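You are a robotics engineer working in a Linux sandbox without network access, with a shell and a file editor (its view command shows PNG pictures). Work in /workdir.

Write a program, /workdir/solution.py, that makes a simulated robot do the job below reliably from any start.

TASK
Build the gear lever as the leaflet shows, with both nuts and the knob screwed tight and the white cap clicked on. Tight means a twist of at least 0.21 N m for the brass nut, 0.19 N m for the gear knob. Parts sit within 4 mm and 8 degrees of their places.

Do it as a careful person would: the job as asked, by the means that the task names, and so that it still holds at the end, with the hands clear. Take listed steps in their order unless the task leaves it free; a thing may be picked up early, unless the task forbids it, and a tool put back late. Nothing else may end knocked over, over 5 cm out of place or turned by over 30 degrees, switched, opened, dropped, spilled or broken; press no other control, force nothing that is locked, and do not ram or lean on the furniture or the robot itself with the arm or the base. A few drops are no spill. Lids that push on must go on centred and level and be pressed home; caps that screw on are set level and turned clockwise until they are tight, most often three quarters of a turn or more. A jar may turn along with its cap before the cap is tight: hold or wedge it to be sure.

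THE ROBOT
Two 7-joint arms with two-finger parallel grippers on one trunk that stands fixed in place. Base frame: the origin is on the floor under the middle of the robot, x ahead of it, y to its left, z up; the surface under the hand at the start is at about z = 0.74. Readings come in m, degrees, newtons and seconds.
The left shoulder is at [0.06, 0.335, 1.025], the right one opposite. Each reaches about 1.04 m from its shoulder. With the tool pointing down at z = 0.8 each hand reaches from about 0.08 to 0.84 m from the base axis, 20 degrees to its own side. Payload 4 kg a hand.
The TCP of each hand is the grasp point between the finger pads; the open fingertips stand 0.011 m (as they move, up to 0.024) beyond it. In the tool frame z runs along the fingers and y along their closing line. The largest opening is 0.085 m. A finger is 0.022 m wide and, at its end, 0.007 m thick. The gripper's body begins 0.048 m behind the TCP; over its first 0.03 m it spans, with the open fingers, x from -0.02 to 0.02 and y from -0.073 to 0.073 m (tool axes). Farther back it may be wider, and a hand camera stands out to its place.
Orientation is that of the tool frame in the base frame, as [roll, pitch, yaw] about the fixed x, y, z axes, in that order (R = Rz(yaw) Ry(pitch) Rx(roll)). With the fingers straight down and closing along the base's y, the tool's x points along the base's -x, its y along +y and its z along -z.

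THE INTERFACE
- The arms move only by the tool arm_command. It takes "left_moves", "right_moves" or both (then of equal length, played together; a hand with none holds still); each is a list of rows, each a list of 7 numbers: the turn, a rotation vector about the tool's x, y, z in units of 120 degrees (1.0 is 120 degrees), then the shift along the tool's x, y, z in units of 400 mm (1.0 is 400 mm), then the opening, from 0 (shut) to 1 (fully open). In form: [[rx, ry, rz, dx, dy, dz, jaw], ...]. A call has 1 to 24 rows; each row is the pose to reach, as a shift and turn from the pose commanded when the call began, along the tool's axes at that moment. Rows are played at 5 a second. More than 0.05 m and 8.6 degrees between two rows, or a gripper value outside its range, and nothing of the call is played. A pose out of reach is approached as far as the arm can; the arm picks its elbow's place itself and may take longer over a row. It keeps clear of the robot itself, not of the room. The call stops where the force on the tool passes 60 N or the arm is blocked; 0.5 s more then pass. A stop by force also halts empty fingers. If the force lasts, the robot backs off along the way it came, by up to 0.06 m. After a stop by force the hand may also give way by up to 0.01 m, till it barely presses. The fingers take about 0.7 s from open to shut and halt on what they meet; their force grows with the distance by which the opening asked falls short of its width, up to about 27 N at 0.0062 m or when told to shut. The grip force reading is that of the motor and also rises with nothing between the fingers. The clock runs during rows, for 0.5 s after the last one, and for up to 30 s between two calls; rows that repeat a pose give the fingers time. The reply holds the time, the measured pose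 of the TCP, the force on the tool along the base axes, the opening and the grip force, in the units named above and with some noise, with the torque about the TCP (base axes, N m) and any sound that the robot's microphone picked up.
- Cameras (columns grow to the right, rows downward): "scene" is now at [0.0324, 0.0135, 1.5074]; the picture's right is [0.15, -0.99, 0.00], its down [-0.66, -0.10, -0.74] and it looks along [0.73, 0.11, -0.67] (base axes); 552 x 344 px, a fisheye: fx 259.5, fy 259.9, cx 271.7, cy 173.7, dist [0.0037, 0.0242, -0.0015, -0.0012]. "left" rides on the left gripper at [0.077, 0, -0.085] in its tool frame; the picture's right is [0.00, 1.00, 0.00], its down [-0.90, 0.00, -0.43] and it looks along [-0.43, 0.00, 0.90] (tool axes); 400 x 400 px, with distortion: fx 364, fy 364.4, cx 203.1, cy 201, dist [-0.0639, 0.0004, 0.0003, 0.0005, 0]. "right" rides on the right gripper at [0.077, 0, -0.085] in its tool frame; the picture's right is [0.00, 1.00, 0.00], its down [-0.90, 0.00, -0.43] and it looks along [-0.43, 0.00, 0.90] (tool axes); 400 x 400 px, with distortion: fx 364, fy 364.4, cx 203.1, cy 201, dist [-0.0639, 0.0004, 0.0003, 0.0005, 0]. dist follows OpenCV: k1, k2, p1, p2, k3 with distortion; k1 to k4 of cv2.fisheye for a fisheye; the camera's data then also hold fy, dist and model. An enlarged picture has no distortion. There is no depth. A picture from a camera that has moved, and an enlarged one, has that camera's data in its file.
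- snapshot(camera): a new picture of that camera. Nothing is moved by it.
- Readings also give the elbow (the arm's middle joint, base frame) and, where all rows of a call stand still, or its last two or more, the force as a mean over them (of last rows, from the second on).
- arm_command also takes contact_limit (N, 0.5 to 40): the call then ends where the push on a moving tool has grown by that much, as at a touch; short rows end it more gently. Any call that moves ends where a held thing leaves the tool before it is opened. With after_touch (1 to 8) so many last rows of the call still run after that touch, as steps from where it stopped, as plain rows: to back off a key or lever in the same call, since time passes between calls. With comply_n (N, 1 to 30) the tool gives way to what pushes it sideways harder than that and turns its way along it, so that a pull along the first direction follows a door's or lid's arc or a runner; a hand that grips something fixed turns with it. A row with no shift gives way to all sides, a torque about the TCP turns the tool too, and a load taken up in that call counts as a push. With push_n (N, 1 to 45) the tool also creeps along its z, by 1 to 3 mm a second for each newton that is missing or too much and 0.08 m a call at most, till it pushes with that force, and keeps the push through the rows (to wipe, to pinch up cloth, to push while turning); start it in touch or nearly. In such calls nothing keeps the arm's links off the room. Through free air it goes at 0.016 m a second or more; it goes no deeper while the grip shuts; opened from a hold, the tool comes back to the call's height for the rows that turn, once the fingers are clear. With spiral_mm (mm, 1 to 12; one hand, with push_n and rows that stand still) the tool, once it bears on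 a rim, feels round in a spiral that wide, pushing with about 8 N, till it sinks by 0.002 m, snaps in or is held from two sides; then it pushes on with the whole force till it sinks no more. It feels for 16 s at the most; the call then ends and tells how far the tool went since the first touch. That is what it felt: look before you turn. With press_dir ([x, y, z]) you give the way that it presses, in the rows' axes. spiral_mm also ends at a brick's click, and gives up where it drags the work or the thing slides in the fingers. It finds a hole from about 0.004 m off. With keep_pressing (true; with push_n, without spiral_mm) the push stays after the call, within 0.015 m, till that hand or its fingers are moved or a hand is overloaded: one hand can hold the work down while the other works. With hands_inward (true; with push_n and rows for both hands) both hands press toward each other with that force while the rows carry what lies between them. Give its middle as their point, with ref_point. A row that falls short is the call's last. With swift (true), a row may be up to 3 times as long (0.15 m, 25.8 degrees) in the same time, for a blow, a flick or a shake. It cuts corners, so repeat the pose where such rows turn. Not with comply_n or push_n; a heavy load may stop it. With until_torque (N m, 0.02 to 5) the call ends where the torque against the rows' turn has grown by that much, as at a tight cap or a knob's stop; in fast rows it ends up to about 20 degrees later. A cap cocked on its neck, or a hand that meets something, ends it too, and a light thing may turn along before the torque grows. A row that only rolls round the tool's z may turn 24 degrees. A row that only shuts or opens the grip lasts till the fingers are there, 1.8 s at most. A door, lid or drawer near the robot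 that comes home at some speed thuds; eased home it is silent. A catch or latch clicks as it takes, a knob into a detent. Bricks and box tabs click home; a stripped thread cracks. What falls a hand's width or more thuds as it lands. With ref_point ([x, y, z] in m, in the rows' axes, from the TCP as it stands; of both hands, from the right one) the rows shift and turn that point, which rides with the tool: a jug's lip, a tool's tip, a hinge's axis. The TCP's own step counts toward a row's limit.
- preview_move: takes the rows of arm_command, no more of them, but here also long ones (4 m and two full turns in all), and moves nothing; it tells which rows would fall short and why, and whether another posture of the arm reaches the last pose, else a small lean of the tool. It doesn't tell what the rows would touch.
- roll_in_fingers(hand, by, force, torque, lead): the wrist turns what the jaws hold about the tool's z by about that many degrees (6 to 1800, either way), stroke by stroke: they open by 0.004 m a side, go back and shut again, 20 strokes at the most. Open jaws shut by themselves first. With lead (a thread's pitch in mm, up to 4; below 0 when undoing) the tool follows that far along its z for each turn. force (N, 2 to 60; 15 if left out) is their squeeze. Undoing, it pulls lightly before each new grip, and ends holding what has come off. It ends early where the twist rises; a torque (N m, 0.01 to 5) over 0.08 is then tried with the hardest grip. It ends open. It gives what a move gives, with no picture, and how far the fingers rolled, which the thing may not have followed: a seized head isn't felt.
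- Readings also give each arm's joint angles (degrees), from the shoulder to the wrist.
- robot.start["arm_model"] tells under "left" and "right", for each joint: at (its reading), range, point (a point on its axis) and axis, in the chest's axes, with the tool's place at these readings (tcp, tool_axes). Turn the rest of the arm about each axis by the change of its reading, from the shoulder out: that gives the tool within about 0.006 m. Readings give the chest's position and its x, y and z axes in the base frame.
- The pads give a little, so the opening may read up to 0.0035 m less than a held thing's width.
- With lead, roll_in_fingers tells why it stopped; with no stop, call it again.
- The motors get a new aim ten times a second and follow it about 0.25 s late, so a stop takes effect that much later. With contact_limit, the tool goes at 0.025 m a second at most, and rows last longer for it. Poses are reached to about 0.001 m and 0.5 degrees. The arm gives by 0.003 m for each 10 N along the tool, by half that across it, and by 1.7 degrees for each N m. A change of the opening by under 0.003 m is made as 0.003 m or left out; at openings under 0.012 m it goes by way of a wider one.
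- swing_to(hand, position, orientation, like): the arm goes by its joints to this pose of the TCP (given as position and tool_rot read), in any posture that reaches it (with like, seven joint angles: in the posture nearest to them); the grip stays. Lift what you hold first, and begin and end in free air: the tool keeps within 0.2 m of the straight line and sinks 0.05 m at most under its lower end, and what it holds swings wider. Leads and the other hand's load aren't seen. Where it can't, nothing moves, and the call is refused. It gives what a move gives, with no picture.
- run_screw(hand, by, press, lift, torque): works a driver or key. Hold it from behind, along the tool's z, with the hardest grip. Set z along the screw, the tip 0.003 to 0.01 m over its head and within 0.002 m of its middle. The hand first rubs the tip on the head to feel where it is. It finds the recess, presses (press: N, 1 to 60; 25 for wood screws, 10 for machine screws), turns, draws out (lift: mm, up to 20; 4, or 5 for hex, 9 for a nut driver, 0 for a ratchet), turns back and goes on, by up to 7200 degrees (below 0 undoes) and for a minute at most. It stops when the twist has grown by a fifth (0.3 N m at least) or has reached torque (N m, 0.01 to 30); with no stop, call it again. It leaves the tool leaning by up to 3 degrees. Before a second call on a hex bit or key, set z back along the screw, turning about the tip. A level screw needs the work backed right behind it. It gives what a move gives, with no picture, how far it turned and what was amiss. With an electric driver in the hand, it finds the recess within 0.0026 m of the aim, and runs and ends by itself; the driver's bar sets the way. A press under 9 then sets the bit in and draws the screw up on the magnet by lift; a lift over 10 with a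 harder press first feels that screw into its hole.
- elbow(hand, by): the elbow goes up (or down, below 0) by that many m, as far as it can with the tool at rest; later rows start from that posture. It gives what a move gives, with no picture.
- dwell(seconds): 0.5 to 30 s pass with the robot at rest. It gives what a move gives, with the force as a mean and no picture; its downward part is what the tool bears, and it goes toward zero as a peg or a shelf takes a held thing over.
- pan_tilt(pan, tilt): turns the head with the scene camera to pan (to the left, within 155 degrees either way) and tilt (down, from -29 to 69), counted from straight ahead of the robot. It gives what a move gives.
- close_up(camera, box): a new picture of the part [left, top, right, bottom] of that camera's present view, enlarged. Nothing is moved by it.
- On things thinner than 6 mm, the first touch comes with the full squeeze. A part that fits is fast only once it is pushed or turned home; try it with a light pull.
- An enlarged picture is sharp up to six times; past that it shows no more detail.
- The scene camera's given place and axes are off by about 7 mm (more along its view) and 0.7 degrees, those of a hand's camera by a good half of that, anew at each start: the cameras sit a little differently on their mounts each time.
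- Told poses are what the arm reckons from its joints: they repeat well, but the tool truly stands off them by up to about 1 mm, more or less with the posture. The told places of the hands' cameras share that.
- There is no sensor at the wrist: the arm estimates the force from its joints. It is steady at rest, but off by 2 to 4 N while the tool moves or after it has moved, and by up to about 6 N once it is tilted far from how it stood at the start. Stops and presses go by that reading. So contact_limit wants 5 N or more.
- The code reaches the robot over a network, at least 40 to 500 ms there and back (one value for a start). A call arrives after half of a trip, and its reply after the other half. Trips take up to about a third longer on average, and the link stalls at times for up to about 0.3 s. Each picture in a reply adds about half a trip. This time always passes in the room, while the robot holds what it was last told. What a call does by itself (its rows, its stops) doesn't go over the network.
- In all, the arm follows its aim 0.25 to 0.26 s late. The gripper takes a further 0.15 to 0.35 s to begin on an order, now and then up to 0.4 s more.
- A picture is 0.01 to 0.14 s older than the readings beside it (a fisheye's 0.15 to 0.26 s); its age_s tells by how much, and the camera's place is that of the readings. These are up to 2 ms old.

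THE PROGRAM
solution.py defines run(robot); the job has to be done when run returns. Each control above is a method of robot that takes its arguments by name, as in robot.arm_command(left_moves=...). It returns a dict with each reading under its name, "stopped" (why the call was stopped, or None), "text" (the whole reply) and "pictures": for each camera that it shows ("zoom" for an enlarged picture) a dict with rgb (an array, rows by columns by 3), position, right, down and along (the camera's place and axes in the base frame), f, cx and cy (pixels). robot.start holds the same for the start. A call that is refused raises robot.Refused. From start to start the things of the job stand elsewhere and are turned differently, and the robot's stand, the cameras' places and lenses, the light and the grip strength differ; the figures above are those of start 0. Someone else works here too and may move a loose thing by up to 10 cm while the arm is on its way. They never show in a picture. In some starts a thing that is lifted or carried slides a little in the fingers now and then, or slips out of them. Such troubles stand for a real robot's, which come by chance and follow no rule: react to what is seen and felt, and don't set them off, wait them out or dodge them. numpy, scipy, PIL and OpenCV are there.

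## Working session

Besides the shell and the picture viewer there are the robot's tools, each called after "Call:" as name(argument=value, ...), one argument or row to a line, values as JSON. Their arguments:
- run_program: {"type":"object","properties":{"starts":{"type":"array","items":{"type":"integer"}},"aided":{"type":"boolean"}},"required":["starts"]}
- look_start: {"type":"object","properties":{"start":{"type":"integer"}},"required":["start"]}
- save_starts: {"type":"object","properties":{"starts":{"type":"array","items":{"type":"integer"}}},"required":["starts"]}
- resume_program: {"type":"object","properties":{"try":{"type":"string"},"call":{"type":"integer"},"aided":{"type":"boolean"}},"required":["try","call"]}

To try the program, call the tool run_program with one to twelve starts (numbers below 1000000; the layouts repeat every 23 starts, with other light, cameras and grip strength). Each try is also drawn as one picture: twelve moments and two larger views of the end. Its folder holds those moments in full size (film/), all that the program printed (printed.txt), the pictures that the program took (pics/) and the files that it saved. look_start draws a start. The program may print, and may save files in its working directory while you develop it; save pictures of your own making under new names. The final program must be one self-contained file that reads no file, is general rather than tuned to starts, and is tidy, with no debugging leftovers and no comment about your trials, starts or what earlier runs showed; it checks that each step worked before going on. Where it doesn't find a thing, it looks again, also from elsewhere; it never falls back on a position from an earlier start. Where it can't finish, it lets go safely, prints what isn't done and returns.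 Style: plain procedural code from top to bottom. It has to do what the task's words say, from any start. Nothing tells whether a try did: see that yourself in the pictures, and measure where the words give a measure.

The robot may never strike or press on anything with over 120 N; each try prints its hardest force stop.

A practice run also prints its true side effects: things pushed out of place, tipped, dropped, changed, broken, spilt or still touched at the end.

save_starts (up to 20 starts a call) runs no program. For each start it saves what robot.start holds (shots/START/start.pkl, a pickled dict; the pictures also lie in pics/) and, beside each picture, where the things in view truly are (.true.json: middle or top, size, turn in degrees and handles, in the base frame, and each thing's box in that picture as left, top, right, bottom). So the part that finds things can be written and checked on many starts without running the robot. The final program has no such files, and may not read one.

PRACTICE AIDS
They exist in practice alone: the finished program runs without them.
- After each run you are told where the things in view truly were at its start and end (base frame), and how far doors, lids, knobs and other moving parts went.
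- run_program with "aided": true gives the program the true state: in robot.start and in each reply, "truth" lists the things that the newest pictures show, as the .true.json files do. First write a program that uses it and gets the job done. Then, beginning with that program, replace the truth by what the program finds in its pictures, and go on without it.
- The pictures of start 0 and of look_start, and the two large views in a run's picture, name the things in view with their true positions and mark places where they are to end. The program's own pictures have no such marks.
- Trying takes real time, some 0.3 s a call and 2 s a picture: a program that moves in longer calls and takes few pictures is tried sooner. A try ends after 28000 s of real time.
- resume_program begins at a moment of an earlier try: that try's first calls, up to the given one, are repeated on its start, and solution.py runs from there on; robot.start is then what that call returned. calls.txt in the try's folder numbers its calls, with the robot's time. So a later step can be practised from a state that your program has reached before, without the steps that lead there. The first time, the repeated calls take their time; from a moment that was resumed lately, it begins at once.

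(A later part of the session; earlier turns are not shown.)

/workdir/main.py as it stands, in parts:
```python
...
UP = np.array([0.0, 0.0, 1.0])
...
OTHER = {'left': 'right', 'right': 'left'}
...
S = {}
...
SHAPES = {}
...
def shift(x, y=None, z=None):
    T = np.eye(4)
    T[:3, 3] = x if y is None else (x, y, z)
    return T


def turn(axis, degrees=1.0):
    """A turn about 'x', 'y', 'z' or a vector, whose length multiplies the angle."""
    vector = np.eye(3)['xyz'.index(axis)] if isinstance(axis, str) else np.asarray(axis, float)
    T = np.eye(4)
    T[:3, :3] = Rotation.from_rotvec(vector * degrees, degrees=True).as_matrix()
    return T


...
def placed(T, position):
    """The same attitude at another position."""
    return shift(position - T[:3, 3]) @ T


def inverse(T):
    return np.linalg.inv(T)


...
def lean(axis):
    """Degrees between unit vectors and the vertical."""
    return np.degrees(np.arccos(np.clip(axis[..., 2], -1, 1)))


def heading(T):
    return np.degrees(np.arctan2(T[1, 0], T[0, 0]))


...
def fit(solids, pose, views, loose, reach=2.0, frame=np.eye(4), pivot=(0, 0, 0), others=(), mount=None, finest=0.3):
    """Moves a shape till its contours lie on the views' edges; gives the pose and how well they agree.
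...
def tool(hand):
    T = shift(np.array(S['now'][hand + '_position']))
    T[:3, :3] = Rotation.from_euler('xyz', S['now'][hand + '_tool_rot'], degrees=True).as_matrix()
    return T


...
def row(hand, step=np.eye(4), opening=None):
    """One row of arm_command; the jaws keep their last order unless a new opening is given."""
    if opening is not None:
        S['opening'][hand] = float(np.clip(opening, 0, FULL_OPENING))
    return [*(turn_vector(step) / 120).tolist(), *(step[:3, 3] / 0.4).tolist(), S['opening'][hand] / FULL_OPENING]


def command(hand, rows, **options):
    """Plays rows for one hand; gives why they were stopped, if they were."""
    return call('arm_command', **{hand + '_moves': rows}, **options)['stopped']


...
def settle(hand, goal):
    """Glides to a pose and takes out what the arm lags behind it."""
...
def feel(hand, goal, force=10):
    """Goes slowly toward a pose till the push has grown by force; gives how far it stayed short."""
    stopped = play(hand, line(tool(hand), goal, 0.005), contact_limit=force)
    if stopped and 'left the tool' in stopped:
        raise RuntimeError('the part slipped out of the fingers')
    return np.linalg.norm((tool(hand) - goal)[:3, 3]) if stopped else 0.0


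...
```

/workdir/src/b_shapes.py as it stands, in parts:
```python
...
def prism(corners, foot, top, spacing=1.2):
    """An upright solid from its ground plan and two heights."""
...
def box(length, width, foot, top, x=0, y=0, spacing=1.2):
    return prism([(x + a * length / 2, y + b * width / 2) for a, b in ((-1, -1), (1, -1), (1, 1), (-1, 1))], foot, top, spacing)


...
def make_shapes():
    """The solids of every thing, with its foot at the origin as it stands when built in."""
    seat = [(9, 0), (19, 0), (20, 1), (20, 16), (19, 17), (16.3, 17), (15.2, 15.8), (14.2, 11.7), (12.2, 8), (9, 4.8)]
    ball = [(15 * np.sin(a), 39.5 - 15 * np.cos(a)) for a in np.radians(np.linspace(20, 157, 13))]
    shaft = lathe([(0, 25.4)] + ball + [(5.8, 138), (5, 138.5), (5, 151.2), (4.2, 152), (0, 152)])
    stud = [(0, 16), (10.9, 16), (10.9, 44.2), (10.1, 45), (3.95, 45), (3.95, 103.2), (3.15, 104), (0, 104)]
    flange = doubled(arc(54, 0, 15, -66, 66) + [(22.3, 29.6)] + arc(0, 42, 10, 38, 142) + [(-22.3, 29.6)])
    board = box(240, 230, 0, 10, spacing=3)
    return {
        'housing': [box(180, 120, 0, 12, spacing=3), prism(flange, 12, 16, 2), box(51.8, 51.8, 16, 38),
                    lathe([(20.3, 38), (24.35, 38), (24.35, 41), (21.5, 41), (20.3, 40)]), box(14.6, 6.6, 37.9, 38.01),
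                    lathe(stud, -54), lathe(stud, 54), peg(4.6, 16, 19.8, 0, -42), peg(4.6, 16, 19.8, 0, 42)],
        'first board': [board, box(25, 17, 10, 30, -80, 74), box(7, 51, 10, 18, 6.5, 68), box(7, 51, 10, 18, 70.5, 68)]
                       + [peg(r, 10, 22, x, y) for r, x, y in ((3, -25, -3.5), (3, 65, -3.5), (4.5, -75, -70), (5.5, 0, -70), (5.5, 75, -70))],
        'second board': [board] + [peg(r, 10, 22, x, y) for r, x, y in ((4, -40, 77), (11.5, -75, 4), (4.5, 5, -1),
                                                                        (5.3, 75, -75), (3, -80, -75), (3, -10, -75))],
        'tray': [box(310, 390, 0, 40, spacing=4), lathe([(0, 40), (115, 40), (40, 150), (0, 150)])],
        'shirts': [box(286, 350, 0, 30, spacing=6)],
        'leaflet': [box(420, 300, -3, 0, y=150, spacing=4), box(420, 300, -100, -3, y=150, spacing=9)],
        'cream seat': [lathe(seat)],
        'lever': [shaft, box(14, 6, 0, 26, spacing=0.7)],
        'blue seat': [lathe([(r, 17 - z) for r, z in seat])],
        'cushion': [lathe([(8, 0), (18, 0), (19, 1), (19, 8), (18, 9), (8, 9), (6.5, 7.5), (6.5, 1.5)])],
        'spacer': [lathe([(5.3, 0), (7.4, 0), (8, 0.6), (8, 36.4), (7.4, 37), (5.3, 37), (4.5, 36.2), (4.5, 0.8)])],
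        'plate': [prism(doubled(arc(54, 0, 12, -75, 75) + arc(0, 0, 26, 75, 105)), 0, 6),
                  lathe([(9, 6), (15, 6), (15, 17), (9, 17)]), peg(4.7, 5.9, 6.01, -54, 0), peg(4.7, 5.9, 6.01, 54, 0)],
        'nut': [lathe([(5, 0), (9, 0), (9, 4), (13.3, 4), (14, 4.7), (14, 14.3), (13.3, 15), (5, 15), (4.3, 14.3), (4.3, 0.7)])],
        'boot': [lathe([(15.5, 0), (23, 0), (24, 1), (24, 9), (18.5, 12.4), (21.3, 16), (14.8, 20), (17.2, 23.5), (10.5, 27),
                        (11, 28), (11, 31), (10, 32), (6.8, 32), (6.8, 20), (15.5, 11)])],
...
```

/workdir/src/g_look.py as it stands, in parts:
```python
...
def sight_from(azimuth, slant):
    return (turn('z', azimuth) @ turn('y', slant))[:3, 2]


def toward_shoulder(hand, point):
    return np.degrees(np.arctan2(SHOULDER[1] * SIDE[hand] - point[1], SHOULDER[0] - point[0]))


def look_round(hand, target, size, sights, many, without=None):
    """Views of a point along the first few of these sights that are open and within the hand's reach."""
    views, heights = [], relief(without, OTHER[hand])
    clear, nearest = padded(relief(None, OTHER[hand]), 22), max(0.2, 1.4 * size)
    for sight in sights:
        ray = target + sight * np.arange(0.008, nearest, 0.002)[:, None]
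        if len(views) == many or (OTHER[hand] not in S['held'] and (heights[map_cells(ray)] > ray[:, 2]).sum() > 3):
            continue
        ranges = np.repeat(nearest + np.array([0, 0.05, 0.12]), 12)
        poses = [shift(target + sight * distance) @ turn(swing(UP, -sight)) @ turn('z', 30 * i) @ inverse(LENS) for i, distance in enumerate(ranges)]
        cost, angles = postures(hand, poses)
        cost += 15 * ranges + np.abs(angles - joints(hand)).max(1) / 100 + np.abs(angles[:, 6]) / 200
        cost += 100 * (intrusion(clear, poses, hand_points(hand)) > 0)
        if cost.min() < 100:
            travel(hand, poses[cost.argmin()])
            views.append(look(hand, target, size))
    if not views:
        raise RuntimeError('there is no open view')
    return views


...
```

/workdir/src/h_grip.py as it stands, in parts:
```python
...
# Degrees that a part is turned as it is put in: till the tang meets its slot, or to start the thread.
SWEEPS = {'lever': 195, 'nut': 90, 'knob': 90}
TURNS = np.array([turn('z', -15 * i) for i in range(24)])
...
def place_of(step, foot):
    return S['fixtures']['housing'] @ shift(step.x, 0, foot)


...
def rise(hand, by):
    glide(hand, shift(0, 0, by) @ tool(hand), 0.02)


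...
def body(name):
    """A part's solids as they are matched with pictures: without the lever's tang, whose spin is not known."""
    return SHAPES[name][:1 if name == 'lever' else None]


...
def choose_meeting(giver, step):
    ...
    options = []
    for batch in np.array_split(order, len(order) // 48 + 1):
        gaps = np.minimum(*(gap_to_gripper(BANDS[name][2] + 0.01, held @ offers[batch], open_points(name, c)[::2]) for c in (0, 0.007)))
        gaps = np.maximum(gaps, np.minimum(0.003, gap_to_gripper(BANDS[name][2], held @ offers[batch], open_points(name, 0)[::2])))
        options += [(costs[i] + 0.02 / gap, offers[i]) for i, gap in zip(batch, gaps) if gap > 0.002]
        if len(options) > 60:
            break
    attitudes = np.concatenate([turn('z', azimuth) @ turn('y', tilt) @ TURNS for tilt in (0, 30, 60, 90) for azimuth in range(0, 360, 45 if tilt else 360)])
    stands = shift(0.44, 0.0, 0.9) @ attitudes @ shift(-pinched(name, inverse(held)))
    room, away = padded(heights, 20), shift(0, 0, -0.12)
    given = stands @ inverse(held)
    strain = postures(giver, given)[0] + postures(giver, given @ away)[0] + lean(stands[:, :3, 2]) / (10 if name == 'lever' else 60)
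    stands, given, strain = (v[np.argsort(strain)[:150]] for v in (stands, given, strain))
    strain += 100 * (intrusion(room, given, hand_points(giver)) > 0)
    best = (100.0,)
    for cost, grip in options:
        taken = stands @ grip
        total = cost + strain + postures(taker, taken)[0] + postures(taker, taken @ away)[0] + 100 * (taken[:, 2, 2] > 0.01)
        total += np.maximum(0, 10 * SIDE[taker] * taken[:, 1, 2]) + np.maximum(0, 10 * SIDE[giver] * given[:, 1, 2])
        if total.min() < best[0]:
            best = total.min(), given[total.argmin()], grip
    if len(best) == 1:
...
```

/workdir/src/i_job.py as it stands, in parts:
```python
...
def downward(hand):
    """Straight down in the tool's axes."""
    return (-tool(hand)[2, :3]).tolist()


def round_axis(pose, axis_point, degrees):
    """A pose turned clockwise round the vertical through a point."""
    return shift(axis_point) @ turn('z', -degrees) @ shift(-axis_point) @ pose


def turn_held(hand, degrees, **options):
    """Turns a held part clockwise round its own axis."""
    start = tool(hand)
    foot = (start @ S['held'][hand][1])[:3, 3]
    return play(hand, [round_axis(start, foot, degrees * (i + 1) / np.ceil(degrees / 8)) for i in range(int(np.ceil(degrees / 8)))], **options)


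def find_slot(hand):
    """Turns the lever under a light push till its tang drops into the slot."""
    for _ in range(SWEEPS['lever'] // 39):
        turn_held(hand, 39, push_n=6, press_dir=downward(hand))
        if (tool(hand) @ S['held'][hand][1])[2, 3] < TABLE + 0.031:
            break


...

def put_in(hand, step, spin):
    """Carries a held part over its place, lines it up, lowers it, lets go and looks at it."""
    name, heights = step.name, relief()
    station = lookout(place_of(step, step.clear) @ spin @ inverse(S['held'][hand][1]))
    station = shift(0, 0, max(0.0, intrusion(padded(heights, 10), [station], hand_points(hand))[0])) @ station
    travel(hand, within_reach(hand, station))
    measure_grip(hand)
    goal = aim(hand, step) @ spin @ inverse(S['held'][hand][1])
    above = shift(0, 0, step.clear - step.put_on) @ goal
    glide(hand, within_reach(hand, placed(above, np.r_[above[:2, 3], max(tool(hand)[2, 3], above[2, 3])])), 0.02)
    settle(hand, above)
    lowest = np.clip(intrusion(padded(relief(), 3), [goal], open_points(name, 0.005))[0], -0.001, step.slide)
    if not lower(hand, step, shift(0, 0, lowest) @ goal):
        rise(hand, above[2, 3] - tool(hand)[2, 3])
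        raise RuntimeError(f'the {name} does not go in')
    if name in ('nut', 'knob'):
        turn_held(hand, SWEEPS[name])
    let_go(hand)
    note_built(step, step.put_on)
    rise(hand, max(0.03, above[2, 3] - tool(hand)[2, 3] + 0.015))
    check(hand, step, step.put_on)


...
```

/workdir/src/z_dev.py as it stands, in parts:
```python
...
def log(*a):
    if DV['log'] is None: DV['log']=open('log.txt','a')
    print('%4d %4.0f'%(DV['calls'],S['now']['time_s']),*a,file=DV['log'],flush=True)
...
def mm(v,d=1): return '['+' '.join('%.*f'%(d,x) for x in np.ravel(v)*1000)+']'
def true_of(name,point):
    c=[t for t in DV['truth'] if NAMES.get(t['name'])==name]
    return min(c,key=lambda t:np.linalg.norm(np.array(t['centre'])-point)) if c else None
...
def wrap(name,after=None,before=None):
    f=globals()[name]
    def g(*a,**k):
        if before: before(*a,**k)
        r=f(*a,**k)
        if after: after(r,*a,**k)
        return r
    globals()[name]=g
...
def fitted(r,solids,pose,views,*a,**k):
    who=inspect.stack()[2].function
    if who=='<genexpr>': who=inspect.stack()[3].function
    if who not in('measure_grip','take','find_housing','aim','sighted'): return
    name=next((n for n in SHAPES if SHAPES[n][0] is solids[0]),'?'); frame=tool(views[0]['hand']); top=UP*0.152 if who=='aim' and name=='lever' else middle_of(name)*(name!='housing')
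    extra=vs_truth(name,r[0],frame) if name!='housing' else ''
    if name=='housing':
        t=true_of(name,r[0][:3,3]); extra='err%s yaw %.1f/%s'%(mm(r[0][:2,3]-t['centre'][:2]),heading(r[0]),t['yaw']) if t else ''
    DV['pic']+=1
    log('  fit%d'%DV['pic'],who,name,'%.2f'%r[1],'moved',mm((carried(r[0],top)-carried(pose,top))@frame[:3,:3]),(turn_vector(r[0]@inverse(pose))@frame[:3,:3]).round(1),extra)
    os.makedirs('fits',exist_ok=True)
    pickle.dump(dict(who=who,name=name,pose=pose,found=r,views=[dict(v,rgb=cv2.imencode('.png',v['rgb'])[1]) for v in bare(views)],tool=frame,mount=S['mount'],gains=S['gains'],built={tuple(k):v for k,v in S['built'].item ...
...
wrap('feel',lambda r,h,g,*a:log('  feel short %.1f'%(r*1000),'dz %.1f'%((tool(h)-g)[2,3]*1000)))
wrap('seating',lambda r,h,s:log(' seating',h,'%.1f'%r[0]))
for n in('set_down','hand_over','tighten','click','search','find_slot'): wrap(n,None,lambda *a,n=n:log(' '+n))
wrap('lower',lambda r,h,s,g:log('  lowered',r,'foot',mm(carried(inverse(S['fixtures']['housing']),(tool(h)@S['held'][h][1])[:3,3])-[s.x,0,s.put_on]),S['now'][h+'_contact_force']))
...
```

View /tmp/m.png

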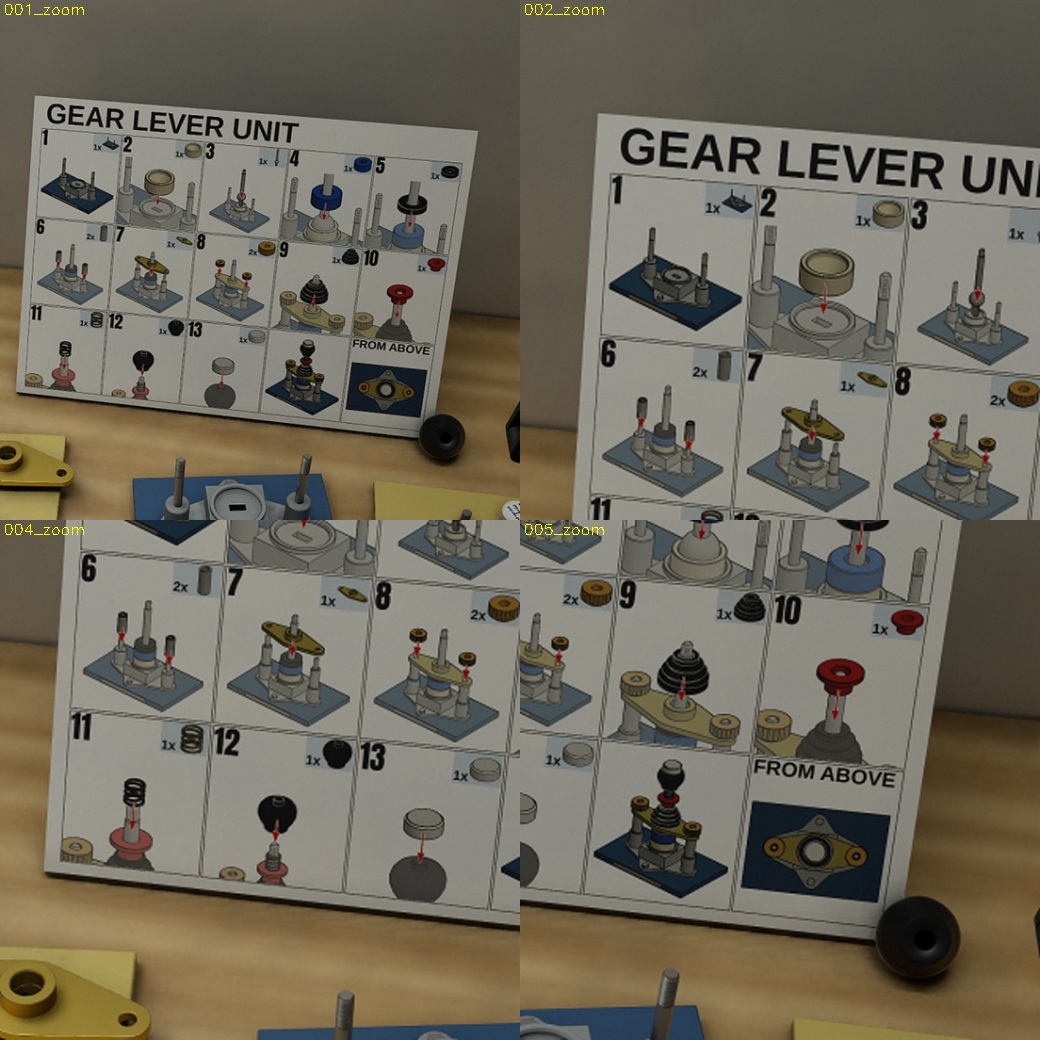

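View /tmp/s.png

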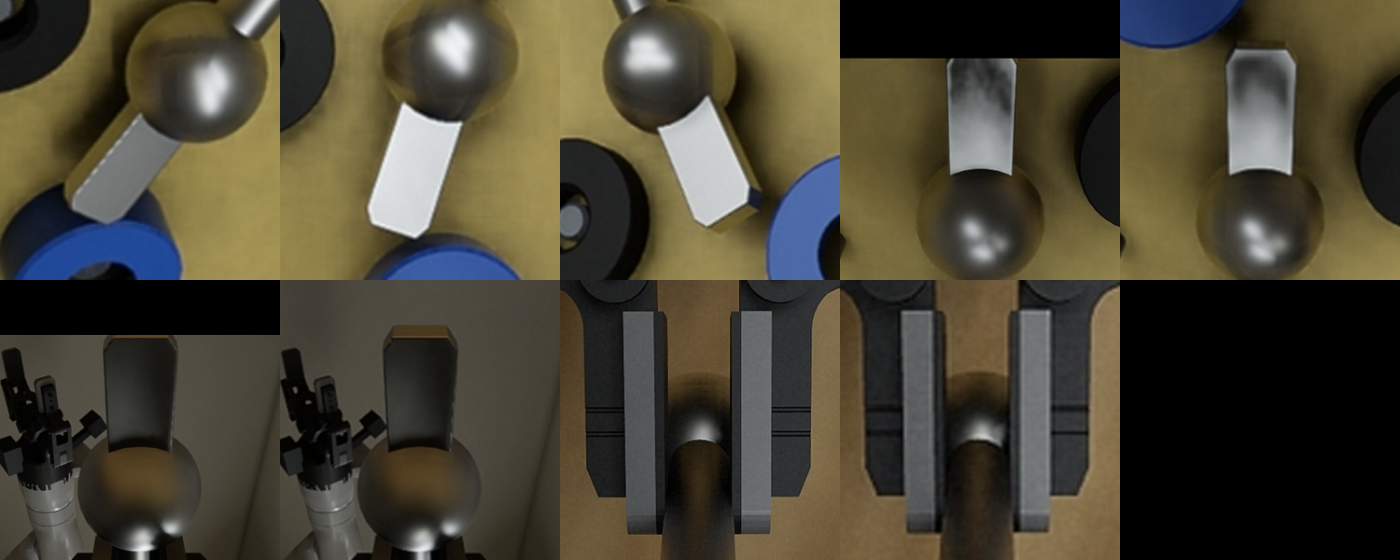

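```bash
cd /workdir; mkdir -p bak/$(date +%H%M) && cp src/* bak/$(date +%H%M)/ && python3 - <<'E'
import re
def sub(f,a,b,n=1):
    s=open('src/'+f).read(); assert s.count(a)>=1,(f,a); open('src/'+f,'w').write(s.replace(a,b) if n==0 else s.replace(a,b,n))
sub('b_shapes.py',"    stud = [","    blade = prism([(-5, 0), (5, 0), (7, 2), (7, 28), (-7, 28), (-7, 2)], -3, 3, 0.6)\n    tang = box(14, 6, 0, 26) | {'edges': blade['edges'][..., [0, 2, 1]]}\n    stud = [")
sub('b_shapes.py',"[shaft, box(14, 6, 0, 26, spacing=0.7)]","[shaft, tang]")
sub('g_look.py',"max(0.2, 1.4 * size)","max(0.26 if S['held'] else 0.2, 1.4 * size)")
sub('h_grip.py',"SWEEPS = {'lever': 195,","SWEEPS = {'lever': 180,")
sub('h_grip.py',"stands = shift(0.44, 0.0, 0.9)","stands = shift(0.44, 0.0, 0.96)")
sub('h_grip.py',"+ lean(stands[:, :3, 2]) / (10 if name == 'lever' else 60)\n","+ lean(stands[:, :3, 2]) / (10 if name == 'lever' else 60)\n    strain += 12 * np.maximum(given[:, 2, 2] + 0.2, 0)\n")
s=open('src/i_job.py').read()
a=s.index('def find_slot'); b=s.index('def put_in')
s=s[:a]+'''def sight_tang(hand):
    """The held lever's pose, spin included, as the other hand's camera sees it against the housing."""
    housing, pose = S['fixtures']['housing'], tool(hand) @ S['held'][hand][1]
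    target, helper = pose[:3, 3] + UP * 0.005, OTHER[hand]
    across = heading(housing) + 90 + 180 * (abs((heading(housing) - toward_shoulder(helper, target) + 270) % 360 - 180) > 90)
    sides = sorted((-55, 0, 55, -110, 110), key=lambda side: abs((across + side - toward_shoulder(helper, target) + 180) % 360 - 180))
    views = look_round(helper, target, 0.11, [sight_from(across + side, slant) for slant in (58, 45) for side in sides], 2)
    seen, _ = fit(SHAPES['housing'], housing, views, (5, 5, 5, 0.1, 0.1, 0.3), 3.0, pivot=UP * 0.045)
    pose, _ = fit(body('lever'), seen @ inverse(housing) @ pose, views, (3, 3, 4, 1, 1, 0.01), 3.0, pivot=UP * 0.04)
    fits = [fit(SHAPES['lever'][1:], pose @ turn('z', spin), views, (0.5, 0.5, 1, 0.1, 0.1, 10), 0.8, others=body('lever')) for spin in range(0, 180, 15)]
    pose, _ = fit(SHAPES['lever'], max(fits, key=lambda found: found[1])[0], views, (1, 1, 1, 0.5, 0.5, 3), 0.5, pivot=UP * 0.04, finest=0.2)
    return housing @ inverse(seen) @ pose


def line_up(hand, step):
    """Turns and shifts the held lever till its tang stands over the slot; gives the tool's pose for having it seated."""
    for _ in range(4):
        pose = sight_tang(hand)
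        S['held'][hand] = 'lever', inverse(tool(hand)) @ pose
        spin = (heading(pose) - heading(S['fixtures']['housing']) + 12) % 180 - 12
        goal = shift(place_of(step, step.seated)[:3, 3] - pose[:3, 3]) @ round_axis(tool(hand), pose[:3, 3], spin)
        above = placed(goal, np.r_[goal[:2, 3], tool(hand)[2, 3]])
        if spin > 12:
            turn_held(hand, spin)
        settle(hand, above)
        if abs(spin) < 12:
            return goal
    raise RuntimeError('the tang does not come into line with its slot')


def peck(hand, goal):
    """Tries the lever's tang at spots and spins close by, lifting it in between so that it stays straight in the fingers."""
    start, foot = tool(hand), (tool(hand) @ S['held'][hand][1])[:3, 3]
    for aside, spin in ((0.4, 0), (-0.4, 0), (0, 3), (0, -3), (0.8, 0), (-0.8, 0), (0.4, 3), (-0.4, -3), (0.4, -3), (-0.4, 3), (1.2, 0), (-1.2, 0)):
        over = shift(S['fixtures']['housing'][:3, 1] * aside / 1000 + UP * 0.005) @ round_axis(start, foot, spin)
        rise(hand, over[2, 3] - tool(hand)[2, 3])
        settle(hand, over)
        if feel(hand, shift(0, 0, goal[2, 3] - over[2, 3]) @ over) < 0.008:
            break


def lower(hand, step, goal):
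    """Lowers a held part till the tool is as low as the goal; where it catches, it is felt into its opening."""
    for attempt in range(3):
        short = feel(hand, shift(0, 0, goal[2, 3] - tool(hand)[2, 3]) @ tool(hand))
        if short < 0.0035:
            return True
        if step.name == 'lever' and attempt == 0:
            peck(hand, goal)
        elif step.name != 'lever' and attempt < 2:
            command(hand, [row(hand)] * 2, push_n=10, spiral_mm=4, press_dir=downward(hand))
    return False


'''+s[b:]
s=s.replace("    settle(hand, above)\n    lowest","    settle(hand, above)\n    if name == 'lever':\n        goal = line_up(hand, step)\n    lowest")
open('src/i_job.py','w').write(s)
sub('z_dev.py',"'search','find_slot')","'search','peck')")
sub('z_dev.py',"if who not in('measure_grip','take','find_housing','aim','sighted'): return","if who not in('measure_grip','take','find_housing','aim','sighted','sight_tang') or (solids[0] is SHAPES['lever'][1]): return")
sub('z_dev.py',"wrap('seating'","""def tanged(r,h):
    p=inverse(S['fixtures']['housing'])@r; t=true_of('lever',r[:3,3]); th=true_of('housing',r[:3,3])
    log('  tang at',mm(p[:3,3]),'spin %.1f'%heading(p),'axis',(p[:2,2]*57.3).round(1),'true spin',(t['yaw']-th['yaw']) if t and th else '')
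wrap('sight_tang',tanged)
wrap('seating'""")
E
python3 build.py z_dev.py; echo "{'last':6}" > dev.cfg; python3 /tmp/p2.py 0,3 lever 2>&1 | tail -20
```

```text
start 0
lever      tilt  95 left  slant 105 lean 10 h71.0 cl9 seat 350.1 det 26
     -> meet axis [-0.  -0.5  0.9] giver z [-0.2 -0.9 -0.2] taker z [ 0.   0.5 -0.9] slant 0 h104 seat 1.5 1.6s
start 3
lever      tilt   0 left  slant   0 lean  0 h103.7 cl9 seat 1.2 det 126 1.1s
```

Call:
run_program(
  starts=[0,5,3,7],
  aided=true,
)

```text
start 0: the program ran to its end; ended at 523 s after 321 calls; force stops 0; side effects: none; picture: runs/022_start0/film.png
truly, at the start (base frame, m): lever housing middle [0.644, -0.009, 0.792], turned -79.0 degrees; gear lever middle [0.592, 0.34, 0.762], turned 132.0 degrees; cream ball seat middle [0.543, 0.189, 0.759], turned -84.0 degrees; blue ball seat middle [0.535, 0.263, 0.759], turned -84.0 degrees; rubber cushion middle [0.527, 0.338, 0.754], turned -84.0 degrees; cover plate middle [0.677, 0.21, 0.766], turned -97.0 degrees; cover spacer middle [0.63, 0.354, 0.768], turned 50.0 degrees; cover spacer middle [0.693, 0.368, 0.768], turned 169.0 degrees; lever boot middle [0.636, -0.151, 0.766], turned 83.0 degrees; reverse collar middle [0.712, -0.314, 0.758], turned -172.0 degrees; collar spring middle [0.573, -0.189, 0.759], turned 138.0 degrees; brass nut middle [0.537, -0.297, 0.757], turned -144.0 degrees; brass nut middle [0.633, -0.255, 0.757], turned 77.0 degrees; gear knob middle [0.779, -0.2, 0.761], turned -86.0 degrees; gate cap middle [0.694, -0.262, 0.755], turned -62.0 degrees; second yellow parts board middle [0.608, -0.255, 0.751], turned -90.0 degrees
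truly, at the end (base frame, m): lever housing middle [0.644, -0.009, 0.792], turned -79.0 degrees; gear lever middle [0.644, -0.009, 0.832], turned -80.0 degrees; cream ball seat middle [0.644, -0.009, 0.787], turned -138.0 degrees; blue ball seat middle [0.644, -0.009, 0.804], turned -102.0 degrees; rubber cushion middle [0.643, -0.009, 0.817], turned -40.0 degrees; cover plate middle [0.644, -0.009, 0.83], turned -79.0 degrees; cover spacer middle [0.634, 0.045, 0.803], turned 34.0 degrees; cover spacer middle [0.655, -0.062, 0.803], turned 79.0 degrees; lever boot middle [0.636, -0.151, 0.766], turned 83.0 degrees; reverse collar middle [0.712, -0.314, 0.758], turned -172.0 degrees; brass nut middle [0.537, -0.297, 0.757], turned -144.0 degrees; brass nut middle [0.633, -0.255, 0.757], turned 77.0 degrees; gear knob middle [0.779, -0.2, 0.761], turned -86.0 degrees; gate cap middle [0.694, -0.262, 0.755], turned -62.0 degrees; gear lever leaflet middle [0.884, 0.018, 0.873], turned -90.0 degrees; second yellow parts board middle [0.608, -0.255, 0.751], turned -90.0 degrees

start 5: the program ran to its end; ended at 537 s after 326 calls; force stops 0; side effects: none; picture: runs/022_start5/film.png
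truly, at the start (base frame, m): lever housing middle [0.634, 0.072, 0.792], turned -24.0 degrees; gear lever middle [0.718, 0.414, 0.826], turned -93.0 degrees; cream ball seat middle [0.566, 0.267, 0.759], turned -93.0 degrees; blue ball seat middle [0.638, 0.442, 0.759], turned -75.0 degrees; rubber cushion middle [0.573, 0.417, 0.754], turned -93.0 degrees; cover plate middle [0.708, 0.297, 0.766], turned -93.0 degrees; cover spacer middle [0.601, 0.36, 0.768], turned 49.0 degrees; cover spacer middle [0.645, 0.377, 0.768], turned -77.0 degrees; lever boot middle [0.64, -0.158, 0.766], turned -134.0 degrees; reverse collar middle [0.706, -0.212, 0.758], turned -7.0 degrees; brass nut middle [0.597, -0.086, 0.757], turned 61.0 degrees; gear knob middle [0.744, -0.103, 0.77], turned 42.0 degrees; first yellow parts board middle [0.64, 0.338, 0.755], turned -93.0 degrees; folded work t-shirt middle [0.687, -0.494, 0.769], turned -89.0 degrees; folded work t-shirt middle [0.704, -0.489, 0.749], turned -91.0 degrees
truly, at the end (base frame, m): lever housing middle [0.634, 0.072, 0.792], turned -24.0 degrees; gear lever middle [0.634, 0.071, 0.832], turned -24.0 degrees; cream ball seat middle [0.634, 0.071, 0.787], turned -136.0 degrees; blue ball seat middle [0.634, 0.071, 0.804], turned -106.0 degrees; rubber cushion middle [0.635, 0.071, 0.817], turned -96.0 degrees; cover plate middle [0.634, 0.072, 0.83], turned 156.0 degrees; cover spacer middle [0.585, 0.094, 0.803], turned 13.0 degrees; cover spacer middle [0.684, 0.05, 0.803], turned -39.0 degrees; lever boot middle [0.64, -0.158, 0.766], turned -134.0 degrees; reverse collar middle [0.706, -0.212, 0.758], turned -7.0 degrees; brass nut middle [0.597, -0.086, 0.757], turned 61.0 degrees; gear knob middle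 [0.744, -0.103, 0.77], turned 42.0 degrees; gear lever leaflet middle [0.928, -0.036, 0.873], turned -88.0 degrees; second yellow parts board middle [0.652, -0.194, 0.751], turned -94.0 degrees; first yellow parts board middle [0.64, 0.338, 0.755], turned -93.0 degrees; folded work t-shirt middle [0.687, -0.494, 0.769], turned -89.0 degrees

start 3: the program ran to its end; ended at 656 s after 396 calls; force stops 0; side effects: none; picture: runs/022_start3/film.png
truly, at the start (base frame, m): lever housing middle [0.645, 0.041, 0.792], turned -159.0 degrees; gear lever middle [0.74, 0.369, 0.826], turned -85.0 degrees; cream ball seat middle [0.665, 0.381, 0.759], turned 74.0 degrees; blue ball seat middle [0.665, 0.174, 0.759], turned 28.0 degrees; rubber cushion middle [0.596, 0.351, 0.754], turned -85.0 degrees; cover plate middle [0.745, 0.271, 0.765], turned -4.0 degrees; cover spacer middle [0.652, 0.252, 0.768], turned 175.0 degrees; lever boot middle [0.577, -0.235, 0.766], turned 47.0 degrees; reverse collar middle [0.603, -0.32, 0.758], turned -125.0 degrees; collar spring middle [0.752, -0.325, 0.759], turned -3.0 degrees; brass nut middle [0.606, -0.12, 0.754], turned 0.0 degrees; brass nut middle [0.782, -0.222, 0.752], turned -29.0 degrees; gear knob middle [0.761, -0.099, 0.76], turned -85.0 degrees; gate cap middle [0.768, -0.281, 0.755], turned -141.0 degrees; second yellow parts board middle [0.658, -0.255, 0.751], turned -90.0 degrees; first yellow parts board middle [0.672, 0.283, 0.755], turned -85.0 degrees
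truly, at the end (base frame, m): lever housing middle [0.645, 0.041, 0.792], turned -159.0 degrees; gear lever middle [0.646, 0.041, 0.832], turned -159.0 degrees; cream ball seat middle [0.646, 0.041, 0.787], turned 55.0 degrees; blue ball seat middle [0.646, 0.041, 0.804], turned 15.0 degrees; rubber cushion middle [0.646, 0.04, 0.817], turned -30.0 degrees; cover plate middle [0.645, 0.042, 0.83], turned -159.0 degrees; cover spacer middle [0.595, 0.022, 0.803], turned -174.0 degrees; cover spacer middle [0.696, 0.061, 0.803], turned -18.0 degrees; lever boot middle [0.577, -0.235, 0.766], turned 47.0 degrees; reverse collar middle [0.603, -0.32, 0.758], turned -125.0 degrees; brass nut middle [0.606, -0.12, 0.754], turned 0.0 degrees; gear knob middle [0.761, -0.099, 0.76], turned -85.0 degrees; gate cap middle [0.768, -0.281, 0.755], turned -141.0 degrees; gear lever leaflet middle [0.932, 0.0, 0.873], turned -90.0 degrees; first yellow parts board middle [0.672, 0.283, 0.755], turned -85.0 degrees; second yellow parts board middle [0.658, -0.255, 0.751], turned -90.0 degrees
Trouble: the right hand fell short of its aim.

start 7: the program ran to its end; ended at 425 s after 207 calls; force stops 0; side effects: none; picture: runs/022_start7/film.png
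truly, at the start (base frame, m): lever housing middle [0.602, -0.124, 0.792], turned 103.0 degrees; gear lever middle [0.757, 0.282, 0.752], turned 31.0 degrees; cream ball seat middle [0.534, 0.061, 0.759], turned -92.0 degrees; blue ball seat middle [0.611, 0.229, 0.759], turned -16.0 degrees; rubber cushion middle [0.514, 0.233, 0.754], turned -77.0 degrees; cover plate middle [0.675, 0.094, 0.766], turned -92.0 degrees; cover spacer middle [0.622, 0.032, 0.768], turned -150.0 degrees; cover spacer middle [0.62, 0.094, 0.768], turned -144.0 degrees; lever boot middle [0.583, -0.29, 0.766], turned 85.0 degrees; reverse collar middle [0.581, -0.433, 0.758], turned -87.0 degrees; collar spring middle [0.691, -0.436, 0.759], turned -175.0 degrees; brass nut middle [0.704, -0.288, 0.757], turned -126.0 degrees; brass nut middle [0.54, -0.35, 0.757], turned 101.0 degrees; gear knob middle [0.686, -0.365, 0.77], turned -90.0 degrees; gate cap middle [0.643, -0.464, 0.755], turned -57.0 degrees; second yellow parts board middle [0.608, -0.405, 0.751], turned -90.0 degrees
truly, at the end (base frame, m): lever housing middle [0.602, -0.124, 0.792], turned 103.0 degrees; gear lever middle [0.757, 0.282, 0.752], turned 31.0 degrees; cream ball seat middle [0.603, -0.124, 0.787], turned -107.0 degrees; blue ball seat middle [0.611, 0.229, 0.759], turned -16.0 degrees; rubber cushion middle [0.514, 0.233, 0.754], turned -77.0 degrees; cover plate middle [0.675, 0.094, 0.766], turned -92.0 degrees; cover spacer middle [0.622, 0.032, 0.768], turned -150.0 degrees; cover spacer middle [0.62, 0.094, 0.768], turned -144.0 degrees; lever boot middle [0.583, -0.29, 0.766], turned 85.0 degrees; reverse collar middle [0.581, -0.433, 0.758], turned -87.0 degrees; brass nut middle [0.54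, -0.35, 0.757], turned 101.0 degrees; gear knob middle [0.686, -0.365, 0.77], turned -90.0 degrees; blue work t-shirt middle [0.654, 0.458, 0.788], its own corners (two of the hem, then the upper outer ends) [[0.67, 0.483, 0.81], [0.564, 0.432, 0.745], [0.64, 0.475, 0.745], [0.719, 0.341, 0.745]], the middle of its top edge [0.669, 0.413, 0.75], 13% lying open; first yellow parts board middle [0.606, 0.134, 0.755], turned -92.0 degrees; wash basket middle [0.648, 0.451, 0.76], turned -90.0 degrees; second yellow parts board middle [0.608, -0.405, 0.751], turned -90.0 degrees
Trouble: the fingers missed the lever.
Trouble: there is no room to grip the lever.
Trouble: the left hand fell short of its aim.
Trouble: there is no room to grip the lever.
Trouble: there is no room to grip the lever.
Trouble: the left hand fell short of its aim.
*k)
  File "solution.py", line 1800, in g
    r=f(*a,**k)
  File "solution.py", line 1761, in do_step
    persist(fit_part, step)
    ~~~~~~~^^^^^^^^^^^^^^^^
  File "solution.py", line 1749, in persist
    raise LookupError('it went wrong again and again')
LookupError: it went wrong again and again
```

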